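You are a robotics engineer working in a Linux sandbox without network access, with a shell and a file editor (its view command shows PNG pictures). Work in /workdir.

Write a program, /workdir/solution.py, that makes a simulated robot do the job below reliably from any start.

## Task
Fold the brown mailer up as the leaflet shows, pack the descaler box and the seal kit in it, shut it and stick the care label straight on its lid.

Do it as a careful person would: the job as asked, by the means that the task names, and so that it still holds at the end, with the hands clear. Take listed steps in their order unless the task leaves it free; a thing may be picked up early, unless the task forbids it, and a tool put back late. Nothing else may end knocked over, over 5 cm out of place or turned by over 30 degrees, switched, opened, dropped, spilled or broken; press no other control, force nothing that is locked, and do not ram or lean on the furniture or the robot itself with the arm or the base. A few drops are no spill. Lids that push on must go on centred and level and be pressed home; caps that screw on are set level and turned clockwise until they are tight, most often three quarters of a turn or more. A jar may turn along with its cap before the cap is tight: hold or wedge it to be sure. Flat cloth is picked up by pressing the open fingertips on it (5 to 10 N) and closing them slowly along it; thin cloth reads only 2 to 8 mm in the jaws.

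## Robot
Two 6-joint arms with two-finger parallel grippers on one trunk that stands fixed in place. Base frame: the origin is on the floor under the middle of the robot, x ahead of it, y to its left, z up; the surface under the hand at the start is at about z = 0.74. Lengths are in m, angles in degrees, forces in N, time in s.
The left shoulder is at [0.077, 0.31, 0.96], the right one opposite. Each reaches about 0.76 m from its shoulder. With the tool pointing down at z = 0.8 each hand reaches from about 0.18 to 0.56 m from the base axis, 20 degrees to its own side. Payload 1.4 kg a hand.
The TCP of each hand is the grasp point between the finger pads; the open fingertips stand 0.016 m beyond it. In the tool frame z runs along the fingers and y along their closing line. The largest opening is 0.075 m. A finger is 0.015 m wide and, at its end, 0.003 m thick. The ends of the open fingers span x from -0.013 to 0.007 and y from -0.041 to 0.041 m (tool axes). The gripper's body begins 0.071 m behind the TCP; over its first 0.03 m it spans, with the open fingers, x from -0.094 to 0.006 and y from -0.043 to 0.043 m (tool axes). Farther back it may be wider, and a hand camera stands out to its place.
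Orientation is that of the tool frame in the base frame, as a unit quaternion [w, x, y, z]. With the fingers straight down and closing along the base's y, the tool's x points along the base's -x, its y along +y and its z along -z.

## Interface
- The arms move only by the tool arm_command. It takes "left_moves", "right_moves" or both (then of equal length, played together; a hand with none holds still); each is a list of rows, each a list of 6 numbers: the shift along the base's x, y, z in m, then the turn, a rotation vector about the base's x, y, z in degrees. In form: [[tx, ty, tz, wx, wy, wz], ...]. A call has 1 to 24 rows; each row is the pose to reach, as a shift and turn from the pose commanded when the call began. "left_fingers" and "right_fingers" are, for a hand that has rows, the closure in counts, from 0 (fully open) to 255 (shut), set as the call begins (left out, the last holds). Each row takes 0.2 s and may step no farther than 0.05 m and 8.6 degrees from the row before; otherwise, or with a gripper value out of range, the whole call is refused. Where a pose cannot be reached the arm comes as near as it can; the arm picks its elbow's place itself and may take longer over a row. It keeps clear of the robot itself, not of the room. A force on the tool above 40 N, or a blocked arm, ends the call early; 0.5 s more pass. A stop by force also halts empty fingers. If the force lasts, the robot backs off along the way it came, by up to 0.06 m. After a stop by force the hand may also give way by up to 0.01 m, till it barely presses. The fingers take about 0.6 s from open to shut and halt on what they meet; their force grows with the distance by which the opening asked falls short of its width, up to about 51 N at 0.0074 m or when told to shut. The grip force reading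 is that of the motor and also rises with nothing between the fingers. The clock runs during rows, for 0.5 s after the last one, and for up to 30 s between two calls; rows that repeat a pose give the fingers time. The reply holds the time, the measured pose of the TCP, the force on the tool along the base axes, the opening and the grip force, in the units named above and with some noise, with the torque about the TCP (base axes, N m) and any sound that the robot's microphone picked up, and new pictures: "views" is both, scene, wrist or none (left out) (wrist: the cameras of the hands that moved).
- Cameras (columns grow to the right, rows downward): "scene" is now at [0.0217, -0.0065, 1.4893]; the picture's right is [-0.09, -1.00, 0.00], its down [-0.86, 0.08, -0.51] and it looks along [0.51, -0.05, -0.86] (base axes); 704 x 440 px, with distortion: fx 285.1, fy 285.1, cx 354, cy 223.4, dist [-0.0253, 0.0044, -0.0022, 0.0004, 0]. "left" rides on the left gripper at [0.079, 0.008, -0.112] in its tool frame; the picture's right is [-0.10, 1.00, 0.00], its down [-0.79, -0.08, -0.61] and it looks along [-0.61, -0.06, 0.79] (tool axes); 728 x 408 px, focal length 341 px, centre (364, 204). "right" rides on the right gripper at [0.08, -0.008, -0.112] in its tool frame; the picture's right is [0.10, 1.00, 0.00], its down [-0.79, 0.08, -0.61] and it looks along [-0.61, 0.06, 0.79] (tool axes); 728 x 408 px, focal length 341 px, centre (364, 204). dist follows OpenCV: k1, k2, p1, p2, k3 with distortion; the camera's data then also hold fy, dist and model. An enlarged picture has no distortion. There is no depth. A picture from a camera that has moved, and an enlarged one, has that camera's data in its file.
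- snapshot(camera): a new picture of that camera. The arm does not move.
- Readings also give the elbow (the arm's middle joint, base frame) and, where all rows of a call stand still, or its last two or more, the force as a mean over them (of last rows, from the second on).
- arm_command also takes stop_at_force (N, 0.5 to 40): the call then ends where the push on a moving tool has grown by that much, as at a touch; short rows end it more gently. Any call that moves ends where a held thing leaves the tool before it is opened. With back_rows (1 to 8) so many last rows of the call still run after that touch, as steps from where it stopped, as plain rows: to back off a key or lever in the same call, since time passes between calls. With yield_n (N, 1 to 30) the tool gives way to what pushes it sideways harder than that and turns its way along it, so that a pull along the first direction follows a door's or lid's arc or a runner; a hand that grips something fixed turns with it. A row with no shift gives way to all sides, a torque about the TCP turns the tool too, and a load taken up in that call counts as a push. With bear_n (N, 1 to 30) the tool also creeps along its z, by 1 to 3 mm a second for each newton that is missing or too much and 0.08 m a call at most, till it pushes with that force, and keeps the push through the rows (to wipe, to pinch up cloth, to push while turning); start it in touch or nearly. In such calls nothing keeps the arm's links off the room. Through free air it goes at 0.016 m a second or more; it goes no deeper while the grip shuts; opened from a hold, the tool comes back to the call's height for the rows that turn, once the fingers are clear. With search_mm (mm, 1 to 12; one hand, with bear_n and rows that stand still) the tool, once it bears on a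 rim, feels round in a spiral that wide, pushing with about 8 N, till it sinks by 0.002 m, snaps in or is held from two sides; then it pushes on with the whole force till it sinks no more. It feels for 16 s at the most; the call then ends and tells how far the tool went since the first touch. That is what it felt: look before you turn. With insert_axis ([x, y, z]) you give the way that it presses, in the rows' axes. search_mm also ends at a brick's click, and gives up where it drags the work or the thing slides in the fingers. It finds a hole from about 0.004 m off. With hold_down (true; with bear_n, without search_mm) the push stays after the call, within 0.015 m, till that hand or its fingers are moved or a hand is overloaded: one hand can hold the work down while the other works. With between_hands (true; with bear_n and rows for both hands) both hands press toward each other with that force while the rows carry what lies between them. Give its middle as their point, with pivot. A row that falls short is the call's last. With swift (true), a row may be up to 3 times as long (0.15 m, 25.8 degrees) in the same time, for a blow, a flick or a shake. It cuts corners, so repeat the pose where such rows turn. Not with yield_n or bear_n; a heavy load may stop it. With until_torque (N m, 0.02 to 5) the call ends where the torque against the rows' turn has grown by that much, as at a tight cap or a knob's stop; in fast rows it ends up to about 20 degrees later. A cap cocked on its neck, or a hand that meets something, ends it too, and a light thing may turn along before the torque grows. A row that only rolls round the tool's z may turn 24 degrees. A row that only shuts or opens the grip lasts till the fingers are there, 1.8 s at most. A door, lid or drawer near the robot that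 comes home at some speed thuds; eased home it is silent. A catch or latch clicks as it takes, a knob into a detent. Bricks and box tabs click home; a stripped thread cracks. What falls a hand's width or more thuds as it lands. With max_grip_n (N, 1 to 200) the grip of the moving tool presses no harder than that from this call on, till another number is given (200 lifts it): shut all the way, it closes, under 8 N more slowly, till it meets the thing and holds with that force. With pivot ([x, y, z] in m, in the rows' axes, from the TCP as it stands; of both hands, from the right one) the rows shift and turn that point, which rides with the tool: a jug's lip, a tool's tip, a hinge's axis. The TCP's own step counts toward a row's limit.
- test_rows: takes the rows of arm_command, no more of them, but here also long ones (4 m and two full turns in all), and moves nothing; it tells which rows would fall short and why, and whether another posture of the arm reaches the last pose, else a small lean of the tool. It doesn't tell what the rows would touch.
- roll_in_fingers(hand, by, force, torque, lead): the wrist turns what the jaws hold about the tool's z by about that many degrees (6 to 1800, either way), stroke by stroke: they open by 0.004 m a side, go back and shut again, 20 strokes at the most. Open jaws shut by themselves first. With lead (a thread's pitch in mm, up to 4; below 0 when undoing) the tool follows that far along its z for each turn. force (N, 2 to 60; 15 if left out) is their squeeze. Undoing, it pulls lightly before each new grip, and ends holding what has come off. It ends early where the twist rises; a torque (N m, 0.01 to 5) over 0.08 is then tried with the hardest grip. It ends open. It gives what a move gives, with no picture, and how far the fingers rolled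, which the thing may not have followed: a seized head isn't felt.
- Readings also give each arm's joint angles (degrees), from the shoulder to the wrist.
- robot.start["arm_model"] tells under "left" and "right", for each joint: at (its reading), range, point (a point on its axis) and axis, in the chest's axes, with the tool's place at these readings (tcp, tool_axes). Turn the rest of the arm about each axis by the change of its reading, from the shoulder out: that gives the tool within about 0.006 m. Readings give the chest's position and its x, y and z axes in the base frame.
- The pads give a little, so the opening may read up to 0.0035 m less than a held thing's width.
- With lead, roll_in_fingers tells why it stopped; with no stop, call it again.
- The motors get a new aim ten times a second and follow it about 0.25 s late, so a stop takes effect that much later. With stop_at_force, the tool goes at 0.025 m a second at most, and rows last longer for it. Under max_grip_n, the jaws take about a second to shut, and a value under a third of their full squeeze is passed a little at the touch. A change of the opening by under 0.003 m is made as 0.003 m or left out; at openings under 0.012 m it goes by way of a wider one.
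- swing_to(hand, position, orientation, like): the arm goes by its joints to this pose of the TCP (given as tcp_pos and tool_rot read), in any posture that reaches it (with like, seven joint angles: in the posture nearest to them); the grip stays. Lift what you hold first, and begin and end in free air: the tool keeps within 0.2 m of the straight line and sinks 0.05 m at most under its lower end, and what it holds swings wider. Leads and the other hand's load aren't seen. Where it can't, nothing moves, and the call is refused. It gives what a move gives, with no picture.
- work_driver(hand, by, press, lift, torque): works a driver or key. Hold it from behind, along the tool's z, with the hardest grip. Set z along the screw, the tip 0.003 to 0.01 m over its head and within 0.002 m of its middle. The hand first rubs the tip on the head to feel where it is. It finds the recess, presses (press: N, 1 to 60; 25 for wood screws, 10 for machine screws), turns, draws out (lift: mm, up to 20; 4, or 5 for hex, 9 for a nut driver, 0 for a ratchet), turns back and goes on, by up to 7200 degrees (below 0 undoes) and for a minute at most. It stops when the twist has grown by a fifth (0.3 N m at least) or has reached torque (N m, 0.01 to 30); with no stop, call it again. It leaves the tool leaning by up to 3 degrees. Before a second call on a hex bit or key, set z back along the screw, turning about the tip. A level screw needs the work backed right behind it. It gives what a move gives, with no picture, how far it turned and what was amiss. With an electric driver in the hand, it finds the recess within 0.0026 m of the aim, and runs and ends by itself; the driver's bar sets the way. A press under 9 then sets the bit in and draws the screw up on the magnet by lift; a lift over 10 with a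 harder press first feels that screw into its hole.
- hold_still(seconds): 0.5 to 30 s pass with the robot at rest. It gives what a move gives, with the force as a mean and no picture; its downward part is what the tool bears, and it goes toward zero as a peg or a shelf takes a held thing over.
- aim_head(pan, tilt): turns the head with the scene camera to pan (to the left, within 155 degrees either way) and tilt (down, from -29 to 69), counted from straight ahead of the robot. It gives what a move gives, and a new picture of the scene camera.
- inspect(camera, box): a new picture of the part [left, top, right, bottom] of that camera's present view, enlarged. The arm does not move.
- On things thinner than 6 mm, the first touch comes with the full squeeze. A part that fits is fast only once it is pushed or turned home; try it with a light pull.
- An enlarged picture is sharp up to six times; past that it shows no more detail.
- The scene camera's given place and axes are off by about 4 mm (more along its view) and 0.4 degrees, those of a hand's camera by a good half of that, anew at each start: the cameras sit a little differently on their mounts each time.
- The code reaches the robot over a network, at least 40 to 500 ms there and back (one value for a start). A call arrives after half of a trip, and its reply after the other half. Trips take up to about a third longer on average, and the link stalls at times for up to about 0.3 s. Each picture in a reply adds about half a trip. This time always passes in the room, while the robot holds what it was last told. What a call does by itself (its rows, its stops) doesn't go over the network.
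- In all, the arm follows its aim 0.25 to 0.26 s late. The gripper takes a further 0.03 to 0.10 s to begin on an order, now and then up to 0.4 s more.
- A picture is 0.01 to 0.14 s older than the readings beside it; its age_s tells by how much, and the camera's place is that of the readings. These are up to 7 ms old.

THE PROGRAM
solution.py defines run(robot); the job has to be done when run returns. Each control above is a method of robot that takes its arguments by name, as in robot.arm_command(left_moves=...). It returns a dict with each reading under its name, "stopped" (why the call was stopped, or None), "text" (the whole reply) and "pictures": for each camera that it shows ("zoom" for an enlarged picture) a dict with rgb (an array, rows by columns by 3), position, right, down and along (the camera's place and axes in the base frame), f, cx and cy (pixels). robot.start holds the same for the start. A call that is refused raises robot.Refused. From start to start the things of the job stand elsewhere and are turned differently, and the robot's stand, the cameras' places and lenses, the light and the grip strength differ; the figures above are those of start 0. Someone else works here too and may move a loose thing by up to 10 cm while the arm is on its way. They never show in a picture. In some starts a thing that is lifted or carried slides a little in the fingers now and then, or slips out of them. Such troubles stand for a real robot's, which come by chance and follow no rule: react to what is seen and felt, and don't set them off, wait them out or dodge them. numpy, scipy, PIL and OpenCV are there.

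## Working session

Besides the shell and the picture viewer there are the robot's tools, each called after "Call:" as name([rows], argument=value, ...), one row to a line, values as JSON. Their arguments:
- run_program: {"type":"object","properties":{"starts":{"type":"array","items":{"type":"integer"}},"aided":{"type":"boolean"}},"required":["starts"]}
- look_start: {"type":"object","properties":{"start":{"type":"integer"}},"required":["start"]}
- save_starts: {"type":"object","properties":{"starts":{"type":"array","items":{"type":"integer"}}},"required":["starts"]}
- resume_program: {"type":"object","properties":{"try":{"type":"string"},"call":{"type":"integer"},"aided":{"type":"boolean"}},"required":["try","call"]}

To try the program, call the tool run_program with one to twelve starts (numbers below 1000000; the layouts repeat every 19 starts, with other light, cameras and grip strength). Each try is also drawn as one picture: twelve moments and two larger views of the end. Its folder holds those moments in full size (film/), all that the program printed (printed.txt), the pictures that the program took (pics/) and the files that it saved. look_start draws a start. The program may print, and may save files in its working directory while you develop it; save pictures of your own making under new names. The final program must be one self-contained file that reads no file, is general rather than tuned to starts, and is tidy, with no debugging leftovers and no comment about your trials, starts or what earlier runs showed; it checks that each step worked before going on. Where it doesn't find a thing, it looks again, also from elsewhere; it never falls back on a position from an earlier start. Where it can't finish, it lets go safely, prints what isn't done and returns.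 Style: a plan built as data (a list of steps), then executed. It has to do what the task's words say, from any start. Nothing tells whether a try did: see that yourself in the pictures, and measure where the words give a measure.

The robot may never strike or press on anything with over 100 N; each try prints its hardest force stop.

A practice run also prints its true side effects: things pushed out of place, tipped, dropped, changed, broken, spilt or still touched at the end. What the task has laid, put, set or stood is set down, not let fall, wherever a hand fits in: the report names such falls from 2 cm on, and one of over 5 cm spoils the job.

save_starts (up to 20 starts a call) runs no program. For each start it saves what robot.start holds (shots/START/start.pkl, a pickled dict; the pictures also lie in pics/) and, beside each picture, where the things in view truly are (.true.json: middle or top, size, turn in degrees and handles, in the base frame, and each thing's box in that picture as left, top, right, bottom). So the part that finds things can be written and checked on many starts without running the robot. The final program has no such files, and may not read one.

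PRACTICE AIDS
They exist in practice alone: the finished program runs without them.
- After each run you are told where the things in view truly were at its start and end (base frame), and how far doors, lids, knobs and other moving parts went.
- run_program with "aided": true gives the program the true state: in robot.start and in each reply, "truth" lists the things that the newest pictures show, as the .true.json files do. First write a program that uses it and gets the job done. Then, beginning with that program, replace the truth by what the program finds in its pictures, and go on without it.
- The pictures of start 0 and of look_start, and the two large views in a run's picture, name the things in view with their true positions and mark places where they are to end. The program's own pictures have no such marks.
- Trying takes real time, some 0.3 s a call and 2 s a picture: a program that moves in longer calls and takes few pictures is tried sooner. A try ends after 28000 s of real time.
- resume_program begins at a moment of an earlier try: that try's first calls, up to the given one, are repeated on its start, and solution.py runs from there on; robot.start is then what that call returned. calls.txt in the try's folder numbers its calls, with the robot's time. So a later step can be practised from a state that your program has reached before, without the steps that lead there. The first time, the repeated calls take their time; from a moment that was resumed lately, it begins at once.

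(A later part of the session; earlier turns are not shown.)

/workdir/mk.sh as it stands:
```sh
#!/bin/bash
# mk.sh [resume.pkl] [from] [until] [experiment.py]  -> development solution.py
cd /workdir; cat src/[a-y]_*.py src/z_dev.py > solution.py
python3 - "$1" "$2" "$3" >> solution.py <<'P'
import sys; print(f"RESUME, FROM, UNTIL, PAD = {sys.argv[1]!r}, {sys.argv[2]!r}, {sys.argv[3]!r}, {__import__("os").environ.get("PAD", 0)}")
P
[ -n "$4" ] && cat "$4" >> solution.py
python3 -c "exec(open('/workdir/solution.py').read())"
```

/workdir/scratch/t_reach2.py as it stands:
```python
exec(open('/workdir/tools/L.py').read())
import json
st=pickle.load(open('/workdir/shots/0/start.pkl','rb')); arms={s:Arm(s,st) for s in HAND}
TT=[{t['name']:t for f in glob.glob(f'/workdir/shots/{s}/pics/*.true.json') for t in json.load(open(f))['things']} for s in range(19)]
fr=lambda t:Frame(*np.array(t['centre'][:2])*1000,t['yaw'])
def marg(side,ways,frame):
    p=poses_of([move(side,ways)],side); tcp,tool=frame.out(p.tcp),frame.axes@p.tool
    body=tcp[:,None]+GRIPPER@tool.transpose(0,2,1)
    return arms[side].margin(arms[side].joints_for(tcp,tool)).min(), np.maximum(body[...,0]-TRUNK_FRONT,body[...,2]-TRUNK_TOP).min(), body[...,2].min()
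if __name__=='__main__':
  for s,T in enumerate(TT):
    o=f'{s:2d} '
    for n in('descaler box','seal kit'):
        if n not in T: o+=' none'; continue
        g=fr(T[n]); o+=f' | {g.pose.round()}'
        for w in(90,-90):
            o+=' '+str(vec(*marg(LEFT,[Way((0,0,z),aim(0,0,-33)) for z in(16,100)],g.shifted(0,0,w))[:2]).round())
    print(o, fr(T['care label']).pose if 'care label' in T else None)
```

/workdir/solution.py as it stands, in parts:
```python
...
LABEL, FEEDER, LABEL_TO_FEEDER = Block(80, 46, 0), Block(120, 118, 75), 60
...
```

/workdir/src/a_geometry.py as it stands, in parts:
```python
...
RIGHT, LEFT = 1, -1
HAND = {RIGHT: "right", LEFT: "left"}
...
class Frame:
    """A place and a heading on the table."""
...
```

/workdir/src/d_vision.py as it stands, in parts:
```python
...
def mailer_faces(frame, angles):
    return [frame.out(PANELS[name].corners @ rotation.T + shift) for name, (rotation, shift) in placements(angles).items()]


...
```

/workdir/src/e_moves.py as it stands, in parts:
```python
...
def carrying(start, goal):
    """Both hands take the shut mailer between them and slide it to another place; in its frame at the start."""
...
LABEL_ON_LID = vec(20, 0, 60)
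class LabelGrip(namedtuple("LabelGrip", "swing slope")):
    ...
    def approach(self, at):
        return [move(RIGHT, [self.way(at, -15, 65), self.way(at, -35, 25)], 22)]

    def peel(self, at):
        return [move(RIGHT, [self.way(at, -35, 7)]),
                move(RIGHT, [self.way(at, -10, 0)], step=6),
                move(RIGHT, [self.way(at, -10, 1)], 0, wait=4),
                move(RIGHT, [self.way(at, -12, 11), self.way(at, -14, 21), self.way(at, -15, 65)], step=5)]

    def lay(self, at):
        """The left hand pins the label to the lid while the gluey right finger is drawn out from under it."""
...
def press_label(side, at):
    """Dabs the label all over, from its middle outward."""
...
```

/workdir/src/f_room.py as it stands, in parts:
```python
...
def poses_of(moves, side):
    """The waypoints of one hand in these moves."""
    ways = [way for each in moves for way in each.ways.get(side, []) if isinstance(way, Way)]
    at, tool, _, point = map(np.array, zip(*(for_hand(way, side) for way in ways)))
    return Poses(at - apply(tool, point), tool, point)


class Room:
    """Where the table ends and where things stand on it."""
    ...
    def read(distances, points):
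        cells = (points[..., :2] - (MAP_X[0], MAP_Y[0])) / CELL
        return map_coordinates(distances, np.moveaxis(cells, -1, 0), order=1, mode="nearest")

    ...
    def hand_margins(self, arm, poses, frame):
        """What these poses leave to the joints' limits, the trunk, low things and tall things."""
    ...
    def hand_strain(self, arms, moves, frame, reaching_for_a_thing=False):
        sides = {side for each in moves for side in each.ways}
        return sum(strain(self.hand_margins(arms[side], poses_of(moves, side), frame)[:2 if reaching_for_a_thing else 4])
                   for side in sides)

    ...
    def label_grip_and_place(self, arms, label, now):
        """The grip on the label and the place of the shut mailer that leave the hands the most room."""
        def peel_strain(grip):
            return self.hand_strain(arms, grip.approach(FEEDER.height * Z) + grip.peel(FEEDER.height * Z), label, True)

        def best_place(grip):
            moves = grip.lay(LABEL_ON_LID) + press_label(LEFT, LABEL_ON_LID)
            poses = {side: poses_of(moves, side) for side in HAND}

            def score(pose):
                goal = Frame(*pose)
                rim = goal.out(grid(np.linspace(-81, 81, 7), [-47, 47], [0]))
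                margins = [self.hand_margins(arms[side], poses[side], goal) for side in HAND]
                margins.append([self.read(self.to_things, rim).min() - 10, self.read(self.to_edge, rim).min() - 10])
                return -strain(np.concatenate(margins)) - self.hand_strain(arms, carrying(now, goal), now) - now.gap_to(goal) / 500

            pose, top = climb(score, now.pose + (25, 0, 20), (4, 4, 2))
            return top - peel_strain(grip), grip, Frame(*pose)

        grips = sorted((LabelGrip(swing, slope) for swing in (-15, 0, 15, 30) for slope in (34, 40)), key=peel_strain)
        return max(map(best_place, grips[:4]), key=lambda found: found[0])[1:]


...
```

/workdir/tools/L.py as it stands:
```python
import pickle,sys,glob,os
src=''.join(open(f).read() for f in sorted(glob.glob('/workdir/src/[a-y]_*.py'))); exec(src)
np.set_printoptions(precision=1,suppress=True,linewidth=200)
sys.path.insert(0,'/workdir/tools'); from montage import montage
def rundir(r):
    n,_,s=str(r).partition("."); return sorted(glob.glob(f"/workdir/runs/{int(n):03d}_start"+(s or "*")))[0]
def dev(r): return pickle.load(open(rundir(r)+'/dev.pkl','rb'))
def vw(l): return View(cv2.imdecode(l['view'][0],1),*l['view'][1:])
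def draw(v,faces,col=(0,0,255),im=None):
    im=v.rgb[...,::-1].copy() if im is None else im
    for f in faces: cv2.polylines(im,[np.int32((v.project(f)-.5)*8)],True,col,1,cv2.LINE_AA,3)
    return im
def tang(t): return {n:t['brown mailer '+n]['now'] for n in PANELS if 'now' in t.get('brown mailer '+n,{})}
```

```bash
cd /workdir; cat > scratch/t_plan.py <<'E'
exec(open('/workdir/scratch/t_reach2.py').read().split("if __name__")[0])
import time
l=dev(68)['rooms'][-1]; v=vw(l); R=Room(v,l['table'],mailer_faces(Frame(*l['frame']),{}),[],None); R.to_things[:]=500; R.to_tall_things[:]=500
for s,T in enumerate(TT):
    t0=time.time(); L=fr(T['care label']); now=Frame(385,-60,-92); g,p=R.label_grip_and_place(arms,L,now); M=g.lay(LABEL_ON_LID)+press_label(LEFT,LABEL_ON_LID)
    print(s,L.pose,tuple(g),p.pose,R.hand_margins(arms[1],poses_of(g.approach(75*Z)+g.peel(75*Z),1),L)[:2],*[R.hand_margins(arms[k],poses_of(M,k),p)[:2] for k in HAND],*[R.hand_margins(arms[k],poses_of(carrying(now,p),k),now)[:2] for k in HAND],round(time.time()-t0,1))
E
python3 scratch/t_plan.py; grep -n "label" runs/081_start0/printed.txt | head; grep -n '!' runs/081_start0/printed.txt | head
```

```text
0 [ 295. -404.  -91.] (30, 40) [394. -56. -88.] [98.1  0. ] [34.4 55.2] [105.5  69.2] [128.6  68.6] [164.7  77.8] 1.1
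1 [ 431. -333.  -98.] (30, 40) [394. -56. -88.] [78.2 74.6] [34.4 55.2] [105.5  69.2] [128.6  68.6] [164.7  77.8] 1.2
2 [ 321. -427.  -99.] (30, 40) [394. -56. -88.] [95.1 12.6] [34.4 55.2] [105.5  69.2] [128.6  68.6] [164.7  77.8] 1.2
3 [ 539. -341.  -83.] (15, 40) [406. -52. -80.] [151.7 181.2] [48.  55.7] [130.7  74.1] [128.6  68.6] [158.   73.2] 1.1
4 [ 494. -383. -126.] (30, 40) [394. -56. -88.] [ 58.3 158.1] [34.4 55.2] [105.5  69.2] [128.6  68.6] [164.7  77.8] 1.0
5 [ 474. -271. -115.] (30, 40) [394. -56. -88.] [ 48.8 136.9] [34.4 55.2] [105.5  69.2] [128.6  68.6] [164.7  77.8] 1.3
6 [ 523. -354. -107.] (30, 40) [394. -56. -88.] [102.  175.1] [34.4 55.2] [105.5  69.2] [128.6  68.6] [164.7  77.8] 1.1
7 [ 389. -364.  -62.] (30, 40) [394. -56. -88.] [69.1 61. ] [34.4 55.2] [105.5  69.2] [128.6  68.6] [164.7  77.8] 1.2
8 [ 465. -409.  -83.] (30, 40) [394. -56. -88.] [ 95.7 105.1] [34.4 55.2] [105.5  69.2] [128.6  68.6] [164.7  77.8] 1.1
9 [ 521. -323.  -98.] (30, 40) [394. -56. -88.] [120.2 164.9] [34.4 55.2] [105.5  69.2] [128.6  68.6] [164.7  77.8] 1.0
10 [ 416. -363.  -79.] (30, 40) [394. -56. -88.] [95.1 74.8] [34.4 55.2] [105.5  69.2] [128.6  68.6] [164.7  77.8] 1.1
11 [ 308. -315.  -71.] (30, 40) [394. -56. -88.] [98.8 18.8] [34.4 55.2] [105.5  69.2] [128.6  68.6] [164.7  77.8] 1.2
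12 [ 466. -467.  -83.] (15, 40) [406. -52. -80.] [117.7 107.6] [48.  55.7] [130.7  74.1] [128.6  68.6] [158.   73.2] 1.1
13 [ 475. -423.  -80.] (15, 40) [406. -52. -80.] [120.6 115.2] [48.  55.7] [130.7  74.1] [128.6  68.6] [158.   73.2] 1.4
14 [ 389. -513.  -55.] (0, 40) [410. -72. -78.] [101.9  49.7] [39.9 57.8] [105.4  76.8] [128.6  68.6] [165.6  72.7] 1.1
15 [ 463. -465.  -91.] (15, 40) [406. -52. -80.] [128.4 111.4] [48.  55.7] [130.7  74.1] [128.6  68.6] [158.   73.2] 1.3
16 [ 503. -453.  -81.] (15, 40) [406. -52. -80.] [121.2 143.7] [48.  55.7] [130.7  74.1] [128.6  68.6] [158.   73.2] 1.2
17 [ 471. -325.  -95.] (30, 40) [394. -56. -88.] [105.9 113.1] [34.4 55.2] [105.5  69.2] [128.6  68.6] [164.7  77.8] 1.2
18 [ 313. -463.  -55.] (15, 40) [406. -52. -80.] [38.1 30.1] [48.  55.7] [130.7  74.1] [128.6  68.6] [158.   73.2] 1.2
8:stick the label on the lid
10:label [ 294.2 -394.2  -90.9] LabelGrip(swing=15, slope=40) [418.5 -60.6 -83.3]
12:near label [-1.4 -1.7 -0.7] (np.float64(77.79071978436103), 0.8414634146341463)
43:  #664 brown mailer [ 1. 25.  0.] near 184 in stick the label on the lid
44:  #664 descaler box [-1. 25.  0.] near 140 in stick the label on the lid
45:  #664 seal kit [ 2. 24.  0.] near 192 in stick the label on the lid
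46:  #665 brown mailer [  7. -11.   0.] near 155 in stick the label on the lid
47:  #665 descaler box [ 4. -9.  0.] near 138 in stick the label on the lid
48:  #665 seal kit [  7. -10.   0.] near 136 in stick the label on the lid
49:  #666 brown mailer [ 19. -23.   0.] near 122 in stick the label on the lid
13:   ! 678 right hand out of reach, approached as far as the arm can: row 1 (row 1: the arm would meet the robot's body; short by 0.006 m and 0.0 degrees)
```

```bash
cd /workdir; python3 - <<'E'
import re
p='src/f_room.py'; s=open(p).read()
s=s.replace("""            return self.hand_strain(arms, grip.approach(FEEDER.height * Z) + grip.peel(FEEDER.height * Z), label, True)
""","""            moves = grip.approach(FEEDER.height * Z) + grip.peel(FEEDER.height * Z)
            return self.hand_strain(arms, moves, label, True) + grip.slope / 40 + abs(grip.swing) / 200
""")
s=s.replace("for swing in (-15, 0, 15, 30) for slope in (34, 40))","for swing in (-15, 0, 15, 30, 45) for slope in (35, 40, 46))")
open(p,'w').write(s)
E
python3 scratch/t_plan.py | cut -c1-110; PAD=1900 ./mk.sh
```

```text
0 [ 295. -404.  -91.] (45, 46) [386. -60. -92.] [58.5 10.6] [37.4 56.2] [93.9 67.4] [128.6  68.6] [167.8  77.8
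1 [ 431. -333.  -98.] (15, 35) [418. -60. -76.] [36.7 80.9] [47.4 51.7] [111.1  83.7] [128.6  68.6] [163.3  76
2 [ 321. -427.  -99.] (30, 46) [390. -64. -88.] [109.3  23.8] [39.5 63.8] [108.9  67.6] [128.6  68.6] [164.8  
3 [ 539. -341.  -83.] (0, 35) [410. -68. -78.] [112.2 186.1] [40.6 51.5] [110.8  76.8] [128.6  68.6] [163.9  7
4 [ 494. -383. -126.] (0, 35) [410. -68. -78.] [ 21.3 143.6] [40.6 51.5] [110.8  76.8] [128.6  68.6] [163.9  7
5 [ 474. -271. -115.] (15, 35) [418. -60. -76.] [ 33.4 133.3] [47.4 51.7] [111.1  83.7] [128.6  68.6] [163.3  
6 [ 523. -354. -107.] (0, 35) [410. -68. -78.] [ 69.9 177.6] [40.6 51.5] [110.8  76.8] [128.6  68.6] [163.9  7
7 [ 389. -364.  -62.] (0, 35) [410. -68. -78.] [96.7 41.6] [40.6 51.5] [110.8  76.8] [128.6  68.6] [163.9  72.
8 [ 465. -409.  -83.] (0, 35) [410. -68. -78.] [ 92.3 111.6] [40.6 51.5] [110.8  76.8] [128.6  68.6] [163.9  7
9 [ 521. -323.  -98.] (0, 35) [410. -68. -78.] [ 77.4 184.7] [40.6 51.5] [110.8  76.8] [128.6  68.6] [163.9  7
10 [ 416. -363.  -79.] (0, 35) [410. -68. -78.] [54.2 57.4] [40.6 51.5] [110.8  76.8] [128.6  68.6] [163.9  72
11 [ 308. -315.  -71.] (45, 35) [398. -68. -84.] [54.3 25.1] [40.2 44.7] [122.   69.3] [128.6  68.6] [165.2  7
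12 [ 466. -467.  -83.] (0, 35) [410. -68. -78.] [125.3 112.4] [40.6 51.5] [110.8  76.8] [128.6  68.6] [163.9  
13 [ 475. -423.  -80.] (0, 35) [410. -68. -78.] [113.  117.8] [40.6 51.5] [110.8  76.8] [128.6  68.6] [163.9  
14 [ 389. -513.  -55.] (0, 35) [410. -68. -78.] [98.7 40.3] [40.6 51.5] [110.8  76.8] [128.6  68.6] [163.9  72
15 [ 463. -465.  -91.] (0, 35) [410. -68. -78.] [100.9 122.2] [40.6 51.5] [110.8  76.8] [128.6  68.6] [163.9  
16 [ 503. -453.  -81.] (0, 35) [410. -68. -78.] [142. 147.] [40.6 51.5] [110.8  76.8] [128.6  68.6] [163.9  72
17 [ 471. -325.  -95.] (0, 35) [410. -68. -78.] [ 45.1 138.1] [40.6 51.5] [110.8  76.8] [128.6  68.6] [163.9  
18 [ 313. -463.  -55.] (15, 35) [418. -60. -76.] [30.  25.9] [47.4 51.7] [111.1  83.7] [128.6  68.6] [163.3  7
```

Call:
run_program(starts=[0,1,2,4], aided=true)

```text
start 0: the program ran to its end; ended at 849 s after 294 calls; force stops 0; side effects: cs box is still touched; cs box left side is still touched; cs box left inner is still touched; cs box right front ear is still touched; cs box lid is still touched; picture: runs/084_start0/film.png
truly, at the start (base frame, m): brown mailer middle [0.326, -0.061, 0.741], turned -56.0 degrees; descaler box middle [0.409, 0.203, 0.757], turned -75.0 degrees; brown mailer inside top [0.329, -0.058, 0.742], turned -56.0 degrees; seal kit middle [0.489, 0.228, 0.757], turned -70.0 degrees; care label middle [0.295, -0.404, 0.815], turned -91.0 degrees; brown mailer front wall middle [0.264, -0.102, 0.741], turned to 0.0 degrees (shut 90.0, open 0.0); brown mailer right front ear middle [0.32, -0.183, 0.741], turned to -0.0 degrees (shut 90.0, open 0.0); brown mailer right outer wall middle [0.387, -0.152, 0.741], turned to -0.0 degrees (shut 90.0,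 open 0.0); brown mailer right wall top middle [0.405, -0.178, 0.741], turned to -0.0 degrees (shut 90.0, open 0.0); brown mailer right inner wall middle [0.422, -0.203, 0.741], turned to -0.0 degrees (shut 90.0, open 0.0); brown mailer right back ear middle [0.441, -0.101, 0.741], turned to 0.0 degrees (shut 90.0, open 0.0); brown mailer back wall middle [0.388, -0.019, 0.741], turned to -0.0 degrees (shut 90.0, open 0.0); brown mailer left front ear middle [0.21, -0.02, 0.741], turned to -0.0 degrees (shut 90.0, open 0.0); brown mailer left outer wall middle [0.264, 0.03, 0.741], turned to -0.0 degrees (shut 90.0, open 0.0); brown mailer left back ear middle [0.331, 0.062, 0.741], turned to 0.0 degrees (shut 90.0, open 0.0); brown mailer left wall top middle [0.247, 0.056, 0.741], turned to -0.0 degrees (shut 90.0, open 0.0)
truly, at the end (base frame, m): brown mailer middle [0.364, -0.063, 0.741], turned -85.0 degrees; descaler box middle [0.412, 0.204, 0.757], turned -74.0 degrees; brown mailer inside top [0.368, -0.063, 0.742], turned -85.0 degrees; care label middle [0.295, -0.404, 0.815], turned -91.0 degrees; brown mailer left inner wall middle [0.357, 0.013, 0.771], turned to 91.3 degrees (shut 90.0, open 0.0); brown mailer left outer wall middle [0.357, 0.018, 0.77], turned to 89.6 degrees (shut 90.0, open 0.0); brown mailer left front ear middle [0.33, 0.013, 0.769], turned to 89.4 degrees (shut 90.0, open 0.0); brown mailer left wall top middle [0.357, 0.015, 0.799], turned to 89.2 degrees (shut 90.0, open 0.0); brown mailer left back ear middle [0.384, 0.018, 0.769], turned to 89.4 degrees (shut 90.0, open 0.0); brown mailer front wall middle [0.317, -0.067, 0.77], turned to 88.2 degrees (shut 90.0, open 0.0); brown mailer back wall middle [0.411, -0.059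, 0.77], turned to 87.5 degrees (shut 90.0, open 0.0); brown mailer right back ear middle [0.398, -0.136, 0.769], turned to 98.6 degrees (shut 90.0, open 0.0); brown mailer right front ear middle [0.344, -0.145, 0.769], turned to 84.2 degrees (shut 90.0, open 0.0); brown mailer left lid wing middle [0.406, 0.035, 0.844], turned to -0.0 degrees (shut 90.0, open 0.0); brown mailer right outer wall middle [0.374, -0.173, 0.741], turned to 0.0 degrees (shut 90.0, open 0.0); brown mailer lid middle [0.414, -0.058, 0.844], turned to -0.0 degrees (shut 90.0, open 0.0)
truly, parts that move: brown mailer front wall turns from 90 (shut) to 0 (open) degrees: 0 at the start, 0 to 157.2 on the way, 88.2 at the end; brown mailer right front ear turns from 90 (shut) to 0 (open) degrees: -0 at the start, -43.5 to 168.6 on the way, 84.2 at the end; brown mailer right outer wall turns from 90 (shut) to 0 (open) degrees: -0 at the start, -0.1 to 0.5 on the way, 0 at the end; brown mailer right wall top turns from 90 (shut) to 0 (open) degrees: -0 at the start, -0 to 16.6 on the way, 3.7 at the end; brown mailer right inner wall turns from 90 (shut) to 0 (open) degrees: -0 at the start, -0 to 31.4 on the way, 12.4 at the end; brown mailer right back ear turns from 90 (shut) to 0 (open) degrees: 0 at the start, -29.2 to 170.6 on the way, 98.6 at the end; brown mailer back wall turns from 90 (shut) to 0 (open) degrees: -0 at the start, -0 to 153.5 on the way, 87.5 at the end; brown mailer left front ear turns from 90 (shut) to 0 (open) degrees: -0 at the start, -43.5 to 168.3 on the way, 89.4 at the end
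 #278 [363.2 -56.  -85.4] e[ 0.2  8.  -0.4] s0.93 bw=88/88 lid=0/-0

[20] roll the left side wall  #282 [363.6 -55.5 -85.4] e[ 0.6  7.5 -0.4] s0.66 rfe=98/86 rlw=21/-9
   ! 294 left hand out of reach, approached as far as the arm can: row 8 (row 8: the arm would meet the robot's body; short by 0.01 m and 2.0 degrees) / heard: click
MOVED

============================================================================================================================================================================================================================================================================================================================================================================================================================================================================================================================================================================================================================================================================================================================================================================================================================================================================================================================================================================================================================================================================================================================================================================================================================================================================================================================================================================================================================================================================================================================================================================================================================================================================================================================================================================================================================================================================================================================================================================
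 TROUBLE in [20] roll the left side wall: a hand fell short of its path calls 294 real 470 sim 848.7 clicks 1 box [364. -63. -85.] seal [-281.  153.   17.] y16 t0 desc [-262.   71.   17.] y11 t0 care [334. -98.  75.] y-6 t0 rfe=84 rwt=4 riw=12 rbe=99 rlw=-9

start 1: the program ran to its end; ended at 1022 s after 398 calls; force stops 0; side effects: none; picture: runs/084_start1/film.png
truly, at the start (base frame, m): brown mailer middle [0.408, -0.038, 0.741], turned -104.0 degrees; descaler box middle [0.562, 0.267, 0.757], turned 16.0 degrees; brown mailer inside top [0.412, -0.039, 0.742], turned -104.0 degrees; seal kit middle [0.535, 0.347, 0.757], turned 21.0 degrees; care label middle [0.431, -0.333, 0.815], turned -98.0 degrees; brown mailer right front ear middle [0.314, -0.116, 0.741], turned to -0.0 degrees (shut 90.0, open 0.0); brown mailer right outer wall middle [0.382, -0.145, 0.741], turned to -0.0 degrees (shut 90.0, open 0.0); brown mailer front wall middle [0.336, -0.021, 0.741], turned to 0.0 degrees (shut 90.0, open 0.0); brown mailer right wall top middle [0.375, -0.176, 0.741], turned to -0.0 degrees (shut 90.0, open 0.0); brown mailer right inner wall middle [0.368, -0.205, 0.741], turned to -0.0 degrees (shut 90.0, open 0.0); brown mailer right back ear middle [0.456, -0.151, 0.741], turned to 0.0 degrees (shut 90.0, open 0.0); brown mailer back wall middle [0.481, -0.056, 0.741], turned to -0.0 degrees (shut 90.0, open 0.0); brown mailer left front ear middle [0.36, 0.074, 0.741], turned to -0.0 degrees (shut 90.0, open 0.0); brown mailer left outer wall middle [0.434, 0.069, 0.741], turned to -0.0 degrees (shut 90.0, open 0.0); brown mailer right lid wing middle [0.531, -0.165, 0.741], turned to 0.0 degrees (shut 90.0, open 0.0);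 brown mailer left back ear middle [0.503, 0.04, 0.741], turned to 0.0 degrees (shut 90.0, open 0.0)
truly, at the end (base frame, m): brown mailer middle [0.413, 0.011, 0.741], turned -78.0 degrees; seal kit middle [0.413, 0.035, 0.751], turned 11.0 degrees; care label middle [0.409, -0.341, 0.74], turned -92.0 degrees; brown mailer left wall top middle [0.397, 0.088, 0.799], turned to 95.4 degrees (shut 90.0, open 0.0); brown mailer left outer wall middle [0.397, 0.09, 0.77], turned to 89.6 degrees (shut 90.0, open 0.0); brown mailer left lid wing middle [0.4, 0.079, 0.776], turned to 98.0 degrees (shut 90.0, open 0.0); brown mailer left inner wall middle [0.398, 0.085, 0.77], turned to 83.9 degrees (shut 90.0, open 0.0); brown mailer left front ear middle [0.371, 0.082, 0.768], turned to 90.0 degrees (shut 90.0, open 0.0); brown mailer lid middle [0.413, 0.011, 0.797], turned to 91.5 degrees (shut 90.0, open 0.0); brown mailer back wall middle [0.458, 0.02, 0.77], turned to 91.1 degrees (shut 90.0, open 0.0); brown mailer tuck flap middle [0.37, 0.002, 0.769], turned to 88.1 degrees (shut 90.0, open 0.0); brown mailer front wall middle [0.368, 0.001, 0.77], turned to 89.3 degrees (shut 90.0, open 0.0); brown mailer right wall top middle [0.429, -0.067, 0.799], turned to 88.2 degrees (shut 90.0, open 0.0); brown mailer right lid wing middle [0.428, -0.057, 0.776], turned to 97.8 degrees (shut 90.0, open 0.0); brown mailer right inner wall middle [0.428, -0.064, 0.771], turned to 91.0 degrees (shut 90.0, open 0.0); brown mailer right outer wall middle [0.429, -0.069, 0.77], turned to 89.6 degrees (shut 90.0, open 0.0)
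truly, parts that move: brown mailer right front ear turns from 90 (shut) to 0 (open) degrees: -0 at the start, -23.6 to 170.7 on the way, 90 at the end; brown mailer right outer wall turns from 90 (shut) to 0 (open) degrees: -0 at the start, -0.2 to 90.5 on the way, 89.6 at the end; brown mailer front wall turns from 90 (shut) to 0 (open) degrees: 0 at the start, 0 to 151.2 on the way, 89.3 at the end; brown mailer right wall top turns from 90 (shut) to 0 (open) degrees: -0 at the start, -0 to 102.6 on the way, 88.2 at the end; brown mailer right inner wall turns from 90 (shut) to 0 (open) degrees: -0 at the start, -0 to 110.9 on the way, 91 at the end; brown mailer right back ear turns from 90 (shut) to 0 (open) degrees: 0 at the start, -27.3 to 166.5 on the way, 90.1 at the end; brown mailer back wall turns from 90 (shut) to 0 (open) degrees: -0 at the start, -0 to 152.1 on the way, 91.1 at the end; brown mailer left front ear turns from 90 (shut) to 0 (open) degrees: -0 at the start, -23.6 to 169.8 on the way, 90 at the end
3 -0.5] s0.99 
on lid [-58.2  77.1  60. ] -8.0 0
MOVED
  #368 brown mailer [ 32. -10.   0.] near 96 in stick the label on the lid
  #368 descaler box [44. -8.  0.] near 62 in stick the label on the lid
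  #368 seal kit [25. -9.  0.] near 70 in stick the label on the lid
  #381 care label [-22.  -8. -75.] near 85 in stick the label on the lid

============================================================================================================================================================================================================================================================================================================================================================================================================================================================================================================================================================================================================================================================================================================================================================================================================================================================================================================================================================================================================================================================================================================================================================================================================================================================================================================================================================================================================================================================================================================================================================================================================================================================================================================================================================================================================================================================================================================================================================================
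 TROUBLE in [31] press the label on: the label does not lie straight on the lid calls 398 real 605 sim 1021.2 clicks 2 box [413.  11. -78.] seal [-23.   5.  11.] y89 t0 desc [35.  3. 11.] y90 t0 care [343. -77.   0.] y-14 t180 rlw=98 lwt=95 liw=84 llw=98

start 2: the program ran to its end; ended at 830 s after 334 calls; force stops 0; side effects: cs box left dust is still touched; cs box right roll is still touched; picture: runs/084_start2/film.png
truly, at the start (base frame, m): brown mailer middle [0.33, -0.107, 0.741], turned -94.0 degrees; descaler box middle [0.275, 0.246, 0.757], turned -111.0 degrees; brown mailer inside top [0.334, -0.107, 0.742], turned -94.0 degrees; seal kit middle [0.355, 0.22, 0.757], turned -106.0 degrees; care label middle [0.321, -0.427, 0.815], turned -99.0 degrees; brown mailer right outer wall middle [0.323, -0.217, 0.741], turned to -0.0 degrees (shut 90.0, open 0.0); brown mailer right wall top middle [0.32, -0.248, 0.741], turned to -0.0 degrees (shut 90.0, open 0.0); brown mailer right back ear middle [0.396, -0.21, 0.741], turned to 0.0 degrees (shut 90.0, open 0.0); brown mailer right inner wall middle [0.318, -0.278, 0.741], turned to -0.0 degrees (shut 90.0, open 0.0); brown mailer right front ear middle [0.25, -0.2, 0.741], turned to -0.0 degrees (shut 90.0, open 0.0); brown mailer back wall middle [0.405, -0.112, 0.741], turned to -0.0 degrees (shut 90.0, open 0.0); brown mailer front wall middle [0.256, -0.102, 0.741], turned to 0.0 degrees (shut 90.0, open 0.0); brown mailer right lid wing middle [0.473, -0.211, 0.741], turned to 0.0 degrees (shut 90.0, open 0.0); brown mailer left front ear middle [0.264, -0.004, 0.741], turned to -0.0 degrees (shut 90.0, open 0.0); brown mailer left inner wall middle [0.342, 0.065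, 0.741], turned to -0.0 degrees (shut 90.0, open 0.0); brown mailer left wall top middle [0.34, 0.034, 0.741], turned to -0.0 degrees (shut 90.0, open 0.0)
truly, at the end (base frame, m): brown mailer middle [0.398, -0.075, 0.741], turned -93.0 degrees; descaler box middle [0.4, -0.107, 0.751], turned 178.0 degrees; brown mailer inside top [0.402, -0.075, 0.742], turned -93.0 degrees; seal kit middle [0.403, -0.051, 0.751], turned 177.0 degrees; care label middle [0.321, -0.427, 0.815], turned -99.0 degrees; brown mailer right wall top middle [0.394, -0.153, 0.799], turned to 95.9 degrees (shut 90.0, open 0.0); brown mailer left lid wing middle [0.452, 0.016, 0.844], turned to -4.6 degrees (shut 90.0, open 0.0); brown mailer right outer wall middle [0.394, -0.156, 0.77], turned to 90.4 degrees (shut 90.0, open 0.0); brown mailer right front ear middle [0.367, -0.152, 0.768], turned to 90.1 degrees (shut 90.0, open 0.0); brown mailer right inner wall middle [0.394, -0.151, 0.77], turned to 84.5 degrees (shut 90.0, open 0.0); brown mailer right lid wing middle [0.443, -0.171, 0.844], turned to -8.5 degrees (shut 90.0, open 0.0); brown mailer left wall top middle [0.403, 0.004, 0.799], turned to 95.6 degrees (shut 90.0, open 0.0); brown mailer front wall middle [0.352, -0.073, 0.77], turned to 89.4 degrees (shut 90.0, open 0.0); brown mailer left back ear middle [0.429, 0.002, 0.768], turned to 89.4 degrees (shut 90.0, open 0.0); brown mailer lid middle [0.445, -0.078, 0.844], turned to 0.2 degrees (shut 90.0, open 0.0); brown mailer left outer wall middle [0.403, 0.006, 0.77], turned to 89.6 degrees (shut 90.0, open 0.0)
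truly, parts that move: brown mailer right outer wall turns from 90 (shut) to 0 (open) degrees: -0 at the start, -0.2 to 90.5 on the way, 90.4 at the end; brown mailer right wall top turns from 90 (shut) to 0 (open) degrees: -0 at the start, -0 to 102.7 on the way, 95.9 at the end; brown mailer right back ear turns from 90 (shut) to 0 (open) degrees: 0 at the start, -22.1 to 167 on the way, 90.1 at the end; brown mailer right inner wall turns from 90 (shut) to 0 (open) degrees: -0 at the start, -0 to 109.3 on the way, 84.5 at the end; brown mailer right front ear turns from 90 (shut) to 0 (open) degrees: -0 at the start, -31.9 to 171.5 on the way, 90.1 at the end; brown mailer back wall turns from 90 (shut) to 0 (open) degrees: -0 at the start, -0 to 150.3 on the way, 89.3 at the end; brown mailer front wall turns from 90 (shut) to 0 (open) degrees: 0 at the start, 0 to 154.4 on the way, 89.4 at the end; brown mailer right lid wing turns from 90 (shut) to 0 (open) degrees: 0 at the start, -37.7 to 54 on the way, -8.5 at the end
 tray at [26.2  3.1  0. ]

[23] pack the seal kit  #312 [394.9 -80.5 -92.3] e[-3.1 -3.5 -0.3] s0.78 
seal kit -33 0.99 6.7 [ 3.3  9.3 93.4]
  #328 [395.2 -77.3 -93.6] e[-2.8 -2.3 -0.6] s0.68 
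seal kit in tray at [-23.    3.9   0. ]

[24] turn the left lid wing forward  #331 [395.2 -77.2 -93.6] e[-2.8 -2.2 -0.6] s0.67 
MOVED

============================================================================================================================================================================================================================================================================================================================================================================================================================================================================================================================================================================================================================================================================================================================================================================================================================================================================================================================================================================================================================================================================================================================================================================================================================================================================================================================================================================================================================================================================================================================================================================================================================================================================================================================================================================================================================================================================================================================================================================
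 TROUBLE in [24] turn the left lid wing forward: the left hand cannot reach that far calls 334 real 474 sim 830.1 clicks 2 box [398. -75. -93.] seal [-24.   4.  11.] y-90 t0 desc [32.  4. 11.] y-89 t0 care [356. -58.  75.] y-6 t0 rwt=96 riw=84 lwt=96 liw=84 rlw=-8 llw=-5

start 4: the program ran to its end; ended at 719 s after 265 calls; force stops 0; side effects: cs box is still touched; cs box left side is still touched; cs box left inner is still touched; cs box right front ear is still touched; picture: runs/084_start4/film.png
truly, at the start (base frame, m): brown mailer middle [0.384, -0.026, 0.741], turned -110.0 degrees; descaler box middle [0.403, 0.204, 0.759], turned -22.0 degrees; brown mailer inside top [0.387, -0.027, 0.742], turned -110.0 degrees; seal kit middle [0.431, 0.283, 0.758], turned -17.0 degrees; care label middle [0.494, -0.383, 0.815], turned -126.0 degrees; brown mailer left front ear middle [0.348, 0.091, 0.741], turned to 0.0 degrees (shut 90.0, open 0.0); care set board middle [0.417, 0.243, 0.745], turned -20.0 degrees; brown mailer left inner wall middle [0.441, 0.136, 0.741], turned to -0.0 degrees (shut 90.0, open 0.0); brown mailer left wall top middle [0.431, 0.107, 0.741], turned to -0.1 degrees (shut 90.0, open 0.0); brown mailer left outer wall middle [0.421, 0.078, 0.741], turned to 0.0 degrees (shut 90.0, open 0.0); brown mailer right front ear middle [0.282, -0.094, 0.741], turned to -0.0 degrees (shut 90.0, open 0.0); brown mailer right outer wall middle [0.346, -0.129, 0.741], turned to -0.0 degrees (shut 90.0, open 0.0); brown mailer right wall top middle [0.336, -0.159, 0.741], turned to 0.0 degrees (shut 90.0, open 0.0); brown mailer right inner wall middle [0.326, -0.188, 0.741], turned to 0.0 degrees (shut 90.0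, open 0.0); brown mailer front wall middle [0.313, -0.001, 0.741], turned to 0.1 degrees (shut 90.0, open 0.0); brown mailer left back ear middle [0.486, 0.042, 0.741], turned to 0.0 degrees (shut 90.0, open 0.0)
truly, at the end (base frame, m): brown mailer middle [0.368, -0.06, 0.741], turned -94.0 degrees; descaler box middle [0.41, 0.225, 0.757], turned -23.0 degrees; brown mailer inside top [0.372, -0.06, 0.742], turned -94.0 degrees; care label middle [0.494, -0.383, 0.815], turned -126.0 degrees; brown mailer left outer wall middle [0.374, 0.021, 0.77], turned to 89.8 degrees (shut 90.0, open 0.0); brown mailer left front ear middle [0.348, 0.02, 0.768], turned to 89.4 degrees (shut 90.0, open 0.0); brown mailer left inner wall middle [0.373, 0.017, 0.772], turned to 106.3 degrees (shut 90.0, open 0.0); brown mailer left back ear middle [0.403, 0.017, 0.77], turned to 89.4 degrees (shut 90.0, open 0.0); brown mailer left wall top middle [0.373, 0.019, 0.8], turned to 74.1 degrees (shut 90.0, open 0.0); brown mailer back wall middle [0.418, -0.063, 0.77], turned to 83.5 degrees (shut 90.0, open 0.0); brown mailer front wall middle [0.323, -0.057, 0.77], turned to 91.4 degrees (shut 90.0, open 0.0); brown mailer right back ear middle [0.393, -0.138, 0.77], turned to 96.5 degrees (shut 90.0, open 0.0); brown mailer right front ear middle [0.338, -0.134, 0.768], turned to 97.9 degrees (shut 90.0, open 0.0); brown mailer right outer wall middle [0.362, -0.17, 0.741], turned to 0.7 degrees (shut 90.0, open 0.0); brown mailer lid middle [0.426, -0.063, 0.843], turned to 0.4 degrees (shut 90.0, open 0.0); brown mailer left lid wing middle [0.431, 0.03, 0.844], turned to -0.0 degrees (shut 90.0, open 0.0)
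truly, parts that move: brown mailer left front ear turns from 90 (shut) to 0 (open) degrees: 0 at the start, -36.3 to 169.1 on the way, 89.4 at the end; brown mailer left inner wall turns from 90 (shut) to 0 (open) degrees: -0 at the start, -0.1 to 112.7 on the way, 106.3 at the end; brown mailer left wall top turns from 90 (shut) to 0 (open) degrees: -0.1 at the start, -0.1 to 74.1 on the way, 74.1 at the end; brown mailer left outer wall turns from 90 (shut) to 0 (open) degrees: 0 at the start, -0.4 to 90.5 on the way, 89.8 at the end; brown mailer right front ear turns from 90 (shut) to 0 (open) degrees: -0 at the start, -36.2 to 172 on the way, 97.9 at the end; brown mailer right outer wall turns from 90 (shut) to 0 (open) degrees: -0 at the start, -0.2 to 0.8 on the way, 0.7 at the end; brown mailer right wall top turns from 90 (shut) to 0 (open) degrees: 0 at the start, -1 to 22.4 on the way, 7.4 at the end; brown mailer right inner wall turns from 90 (shut) to 0 (open) degrees: 0 at the start, -0.1 to 29.8 on the way, 11.5 at the end
 out of reach, approached as far as the arm can: row 15 (row 15: the arm would meet the robot's body; short by 0.008 m and 1.0 degrees)
MOVED
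  #39 descaler box [ 7. 21. -1.] near 47 in free the blank
  #39 seal kit [ 8. 21.  0.] near 131 in free the blank
  #39 care set board [ 8. 22.  0.] near 90 in free the blank

============================================================================================================================================================================================================================================================================================================================================================================================================================================================================================================================================================================================================================================================================================================================================================================================================================================================================================================================================================================================================================================================================================================================================================================================================================================================================================================================================================================================================================================================================================================================================================================================================================================================================================================================================================================================================================================================================================================================================================================
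 TROUBLE in [20] roll the left side wall: a hand fell short of its path calls 265 real 410 sim 719.0 clicks 0 box [368. -60. -94.] seal [-367.   46.   17.] y76 t0 desc [-287.   22.   17.] y71 t0 care [313. 148.  75.] y-32 t0 bw=84 rfe=98 lwt=74 liw=106 rbe=96 rwt=7 riw=12 rlw=-8
```

```bash
cd /workdir; for s in 0 4; do grep -v '^====' runs/084_start$s/printed.txt | cut -c1-200 | grep -n -E 'goal|!|\[(4|19|20)\]'; done; python3 tools/lg.py 84.0 283 294; python3 tools/lg.py 84.4 259 265; grep -v '^====' runs/084_start1/printed.txt | cut -c1-220 | tail -32
```

```text
11:[4] slide the blank to where both hands reach it  goal [367. -55. -89.] [  0.7 135.6  78.1] [18.3 -0.4 12.3 -4.2] [54.4 18.9  2.4 69.5] 5.22 now 130.26
19:  goal [367. -55. -90.] [  1.4 137.   73.2] [21.2 -0.3 12.3 -3.4] [59.1 20.6  2.  69.1] 4.91 now 8.83
22:  goal [367. -56. -90.] [  2.4 137.   73.2] [20.8 -0.3 12.3 -4.1] [58.7 20.6  2.  70. ] 4.99 now 9.27
59:[19] set the back wall upright  #278 [363.2 -56.  -85.4] e[ 0.2  8.  -0.4] s0.93 bw=88/88 lid=0/-0
61:[20] roll the left side wall  #282 [363.6 -55.5 -85.4] e[ 0.6  7.5 -0.4] s0.66 rfe=98/86 rlw=21/-9
62:   ! 294 left hand out of reach, approached as far as the arm can: row 8 (row 8: the arm would meet the robot's body; short by 0.01 m and 2.0 degrees) / heard: click
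65: TROUBLE in [20] roll the left side wall: a hand fell short of its path calls 294 real 470 sim 848.7 clicks 1 box [364. -63. -85.] seal [-281.  153.   17.] y16 t0 desc [-262.   71.   17.] y11 t0 care 
13:[4] slide the blank to where both hands reach it  goal [373. -60. -95.] [31.8 36.2 10.8] [32.1  3.9 32.1 13.4] [ 23.5  36.8  11.4 105.1] 1.43 now 76.58
16:  goal [373. -60. -95.] [25.5 36.2 10.8] [32.1  3.9 32.1 13.4] [ 23.5  36.8  11.4 105.1] 1.45 now 1.62
52:[19] set the back wall upright  #243 [375.6 -63.2 -94.5] e[ 4.6 -2.2 -0.5] s0.95 bw=87/87 lid=1/0
54:[20] roll the left side wall  #247 [375.4 -62.9 -94.8] e[ 5.4 -2.9  0.2] s0.69 rfe=112/98 rbe=68/97
55:   ! 265 left hand out of reach, approached as far as the arm can: row 15 (row 15: the arm would meet the robot's body; short by 0.008 m and 1.0 degrees)
61: TROUBLE in [20] roll the left side wall: a hand fell short of its path calls 265 real 410 sim 719.0 clicks 0 box [368. -60. -94.] seal [-367.   46.   17.] y76 t0 desc [-287.   22.   17.] y71 t0 care 
#283 l[-214 -14 80]e[-1 1 0]w0 @[363. -63. 0.] -85.0 t0
#284 l[-213 -16 12]e[ 1 -1 0]w0 
#285 l[-200 -13 3]e[-3 2 -1]w0 
#286 l[-170 -16 59]e[ 0 -1 -1]w0 low=18 lwt=15 liw=22
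#287 l[-71 -4 104]e[-1 0 0]w0 low=85 lwt=12 liw=19
#288 l[-94 -5 102]e[-1 -1 0]w48 low=88
#289 l[-65 -2 38]e[-1 2 0]w48 low=90 lwt=95 liw=27 @[364. -63. 0.] -85.0 t0
#290 l[-68 -2 31]e[-1 2 4]w32 lfe=93 lbe=91 lwt=103 liw=38
#291 l[-71 0 18]e[0 4 3]w24 liw=54
#292 l[-79 -1 20]e[-1 3 2]w6 lfe=89 lwt=74 liw=106
#293 l[-79 -1 20]e[-1 3 2]w6 
#294 l[-80 -3 15]e[-2 1 3]w6 lwt=89 liw=91
#259 l[-81 -4 11]e[-2 0 -1]w6 lwt=69 @[370. -61. 0.] -94.0 t0
#260 l[-78 -3 14]e[0 1 0]w6 
#261 l[-79 -4 14]e[-1 1 -4]w6 @[370. -60. 0.] -94.0 t0
#262 l[-82 -7 2]e[ -4 -3 -10]w6 lwt=73 liw=107
#263 l[-78 -5 8]e[ 0 -1 -6]w6 @[369. -60. 1.] -94.0 t1
#264 l[-79 -4 8]e[ -1 0 -10]w6 
#265 l[-87 -12 -3]e[ -9 -8 -15]w6 @[368. -60. 0.] -94.0 t0
seal kit in tray at [-24.8   4.6   0. ]

[24] turn the left lid wing forward  #295 [378.7  27.6 -98. ] e[ 0.7  4.6 -1. ] s0.69 rlw=-14/-8
  #304 [379.7  28.6 -97.9] e[0.7 4.6 0.1] s0.69 lid=-0/-0 llw=57/56

[25] fold in the left lid wing  #310 [380.3  28.7 -98.2] e[ 1.3  4.7 -0.2] s0.68 lid=-2/-1 llw=97/98

[26] turn the right lid wing forward  #313 [380.   28.  -97.7] e[-0.   4.   0.3] s0.67 
  #322 [380.5  27.5 -97.5] e[0.5 3.5 0.5] s0.66 lid=-0/0 rlw=57/55

[27] fold in the right lid wing  #328 [380.6  27.5 -97.4] e[0.6 3.5 0.6] s0.65 lid=-2/-1 rlw=98/98

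[28] crease the tuck flap  #338 [381.5  27.3 -97.3] e[ 0.5  3.3 -0.3] s0.58 lid=-2/-1 tf=46/44

[29] shut the lid  #348 [381.4  26.8 -97.3] e[ 0.4  3.8 -0.3] s0.98 lid=90/92 tf=112/88
  #358 [381.7  26.7 -97.4] e[ 0.7  3.7 -0.4] s0.97 lid=91/92 tf=86/88

[30] stick the label on the lid  #360 [381.7  26.7 -97.4] e[ 0.7  3.7 -0.4] s0.97 
label [ 430.5 -326.7  -98.9] LabelGrip(swing=15, slope=35) [418.7  14.7 -77.4]
  #374 [413.5  14.6 -78.5] e[ 0.5  3.6 -0.5] s0.98 
near label [-4.1 -1.3  2. ] (np.float64(79.7227688372719), 0.8170731707317073)
left 0

[31] press the label on  #397 [413.2  16.3 -78.5] e[ 0.2  5.3 -0.5] s0.99 
on lid [-58.2  77.1  60. ] -8.0 0
MOVED
  #368 brown mailer [ 32. -10.   0.] near 96 in stick the label on the lid
  #368 descaler box [44. -8.  0.] near 62 in stick the label on the lid
  #368 seal kit [25. -9.  0.] near 70 in stick the label on the lid
  #381 care label [-22.  -8. -75.] near 85 in stick the label on the lid

 TROUBLE in [31] press the label on: the label does not lie straight on the lid calls 398 real 605 sim 1021.2 clicks 2 box [413.  11. -78.] seal [-23.   5.  11.] y89 t0 desc [35.  3. 11.] y90 t0 care [343. -77.   0.] y-1
```

```bash
cd /workdir; cat tools/lg.py; python3 tools/lg.py 84.4 238 259;  grep -v '^====' runs/084_start2/printed.txt | cut -c1-200 | grep -E 'goal|!|\[(19|20|21|22)\]'; python3 tools/lg.py 84.2 329 334
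```

```text
# lg.py run[.start] from to : per-call log with the true angles that changed
exec(open('/workdir/tools/L.py').read())
D=dev(sys.argv[1]); a,b=int(sys.argv[2]),int(sys.argv[3]); said={}; SHORT=lambda n:''.join(w[0] for w in n.split()) if ' ' in n else n
looks=D['looks']; prev=None
for n,step,name,k,r,meas,goal in D['log']:
    t={x['name']:x for x in r.get('truth') or []}; ta=tang(t); ch={q:v for q,v in ta.items() if abs(v-said.get(q,0))>1.9}; said.update(ch)
    f=[Frame(*l['out'][0]) for l in looks if l['call']<=n]; m=t.get('brown mailer')
    if a<=n<=b and name=='arm_command':
        f=f[-1] if f else AHEAD; o=f'#{n}'
        for s in HAND:
            if prev is None or np.abs(goal[s][0]-prev[s][0]).max()>.01 or f'{HAND[s]}_fingers' in k:
                p=meas[s][0]+meas[s][1]@FINGERTIP; g=goal[s][0]+goal[s][1]@FINGERTIP
                o+=f" {HAND[s][0]}{f.into(p).round().astype(int)}e{((p-g)@f.axes).round().astype(int)}w{r[HAND[s]+'_grip_width']*1000:.0f}"
        o+=' '+' '.join(f'{SHORT(q)}={v:.0f}' for q,v in ch.items())
        if m:
            key=(*m['centre'],m['yaw'],m['tilt'])
            if key!=said.get('m'): o+=f" @{np.array(m['centre'])*1000-(0,0,741)} {m['yaw']} t{m['tilt']}"; said['m']=key
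        print(re.sub(' +',' ',o))
    prev=goal
#239 l[-148 120 72]e[2 2 2]w0 @[371. -61. 0.] -94.0 t0
#240 l[-60 120 71]e[2 2 0]w0 
#241 l[-63 59 100]e[-1 1 0]w0 bw=87
#242 l[-191 -19 114]e[-1 1 -1]w0 
#244 r[191 -19 115]e[1 1 0]w0 @[370. -60. 0.] -95.0 t0
#245 r[ 9 10 5]e[1 7 2]w0 fw=92 bw=84
#246 r[10 10 5]e[2 7 2]w0 
#248 l[-216 -14 82]e[-2 1 2]w0 
#249 l[-216 -16 12]e[-2 -1 0]w0 @[370. -61. 0.] -95.0 t0
#250 l[-198 -17 4]e[ 0 -2 0]w0 
#251 l[-169 -18 61]e[ 1 -2 1]w0 low=19 lwt=18 liw=16
#252 l[-71 -4 104]e[-2 0 -1]w0 low=85 lwt=15 liw=13
#253 l[-92 -5 102]e[ 1 -1 -1]w48 low=88
#254 l[-65 -2 41]e[-1 2 2]w48 low=90 lwt=66 liw=57 @[371. -61. 0.] -95.0 t0
#255 l[-66 -1 31]e[1 3 4]w32 liw=76
#256 l[-72 -2 16]e[-1 2 1]w25 lbe=95 liw=94
#257 l[-79 -3 16]e[-1 1 -2]w5 lfe=90 lbe=90 liw=113 @[370. -61. 0.] -95.0 t0
#258 l[-79 -4 16]e[-1 1 -2]w6 @[370. -61. 0.] -94.0 t0
#259 l[-81 -4 11]e[-2 0 -1]w6 lwt=69
[4] slide the blank to where both hands reach it  goal [389. -74. -90.] [ 24.4 167.  103.2] [20.9 16.8 36.5  9.5] [11.9 46.8  7.6 20.2] 1.25 now 15.92
  goal [387. -73. -90.] [ 23.4 161.   97.2] [21.5 14.8 36.5 12.8] [14.7 44.8  6.6 21.9] 1.16 now 1.71
[19] set the back wall upright  #252 [389.3 -77.8 -90.8] e[-2.7 -2.8  0.2] s0.94 bw=87/87 lid=1/0
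[20] roll the left side wall  #256 [389.4 -77.1 -91. ] e[-2.6 -3.1  0. ] s0.68 
   ! 268 heard: click
[21] roll the right side wall  #276 [393.  -75.3 -92.4] e[-3.  -3.3 -0.4] s0.71 rfe=113/98
   ! 288 heard: click
[22] pack the descaler box  #294 [394.2 -77.2 -92.8] e[-2.8 -3.2  0.2] s0.96 
#330 r[ 80 -12 62]e[1 0 1]w0 rwt=96 riw=84 @[398. -75. 0.] -93.0 t0
#332 l[-141 49 160]e[-1 -2 0]w36 
#333 l[-110 48 113]e[1 0 0]w36 
#334 l[-110 48 112]e[ 1 -1 -2]w1 llw=-5
```

```bash
cd /workdir; python3 tools/lg.py 84.1 375 386; cat tools/vr.py; ls runs/084_start1/pics | tail -12; ls runs/084_start1/*.pkl | tail -8
```

```text
#375 r[363 -76 139]e[ 30 -11 -1]w0 @[413. 11. 0.] -78.0 t0
#376 
#377 r[324 -85 99]e[-1 -1 0]w22 
#379 r[326 -89 86]e[-1 -1 0]w22 
#380 r[334 -64 80]e[-1 1 0]w22 
#381 r[335 -64 82]e[0 1 2]w0 
#382 r[333 -69 146]e[0 0 1]w0 
#384 r[ 20 -14 129]e[ 0 1 -1]w0 
#385 l[-99 6 130]e[1 1 0]w0 
#386 r[ 19 -14 130]e[-1 1 0]w0 l[-99 6 130]e[1 1 0]w0 
# vr.py run [run...]: rooms
exec(open('/workdir/tools/L.py').read())
ims=[]
for r in sys.argv[1:]:
    r,_,k=r.partition(':'); l=dev(r)['rooms'][int(k or -1)]; v=vw(l); f=Frame(*l['frame']); g=[find_goods(v,l['table'],p,8)[0] for p in(1,-1)]; lab=find_label(v,l['table'])[0]
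    R=Room(v,l['table'],mailer_faces(f,{}),[x for x in g if x],lab)
    u=v.project(grid(MAP_X,MAP_Y,[0])).astype(np.float32).reshape(len(MAP_X),len(MAP_Y),2)-.5; im=cv2.remap(v.rgb,u[...,0],u[...,1],cv2.INTER_LINEAR)[...,::-1].copy()
    for D,c in((R.to_things,(0,255,255)),(R.to_tall_things,(0,0,255)),(-R.to_edge,(255,0,0))): im[(D<0)&(D>-5)]=c
    ims.append(im[::-1,::-1].copy())
montage(ims,3,'/workdir/scratch/m.png',1.5,[rundir(r.partition(':')[0])[14:] for r in sys.argv[1:]])
416_zoom.json
416_zoom.png
428_zoom.json
428_zoom.png
432_right.json
432_right.png
437_right.json
437_right.png
452_zoom.json
452_zoom.png
453_zoom.json
453_zoom.png
runs/084_start1/s23_293.pkl
runs/084_start1/s24_304.pkl
runs/084_start1/s25_310.pkl
runs/084_start1/s26_322.pkl
runs/084_start1/s27_328.pkl
runs/084_start1/s28_338.pkl
runs/084_start1/s29_358.pkl
runs/084_start1/s30_396.pkl
```

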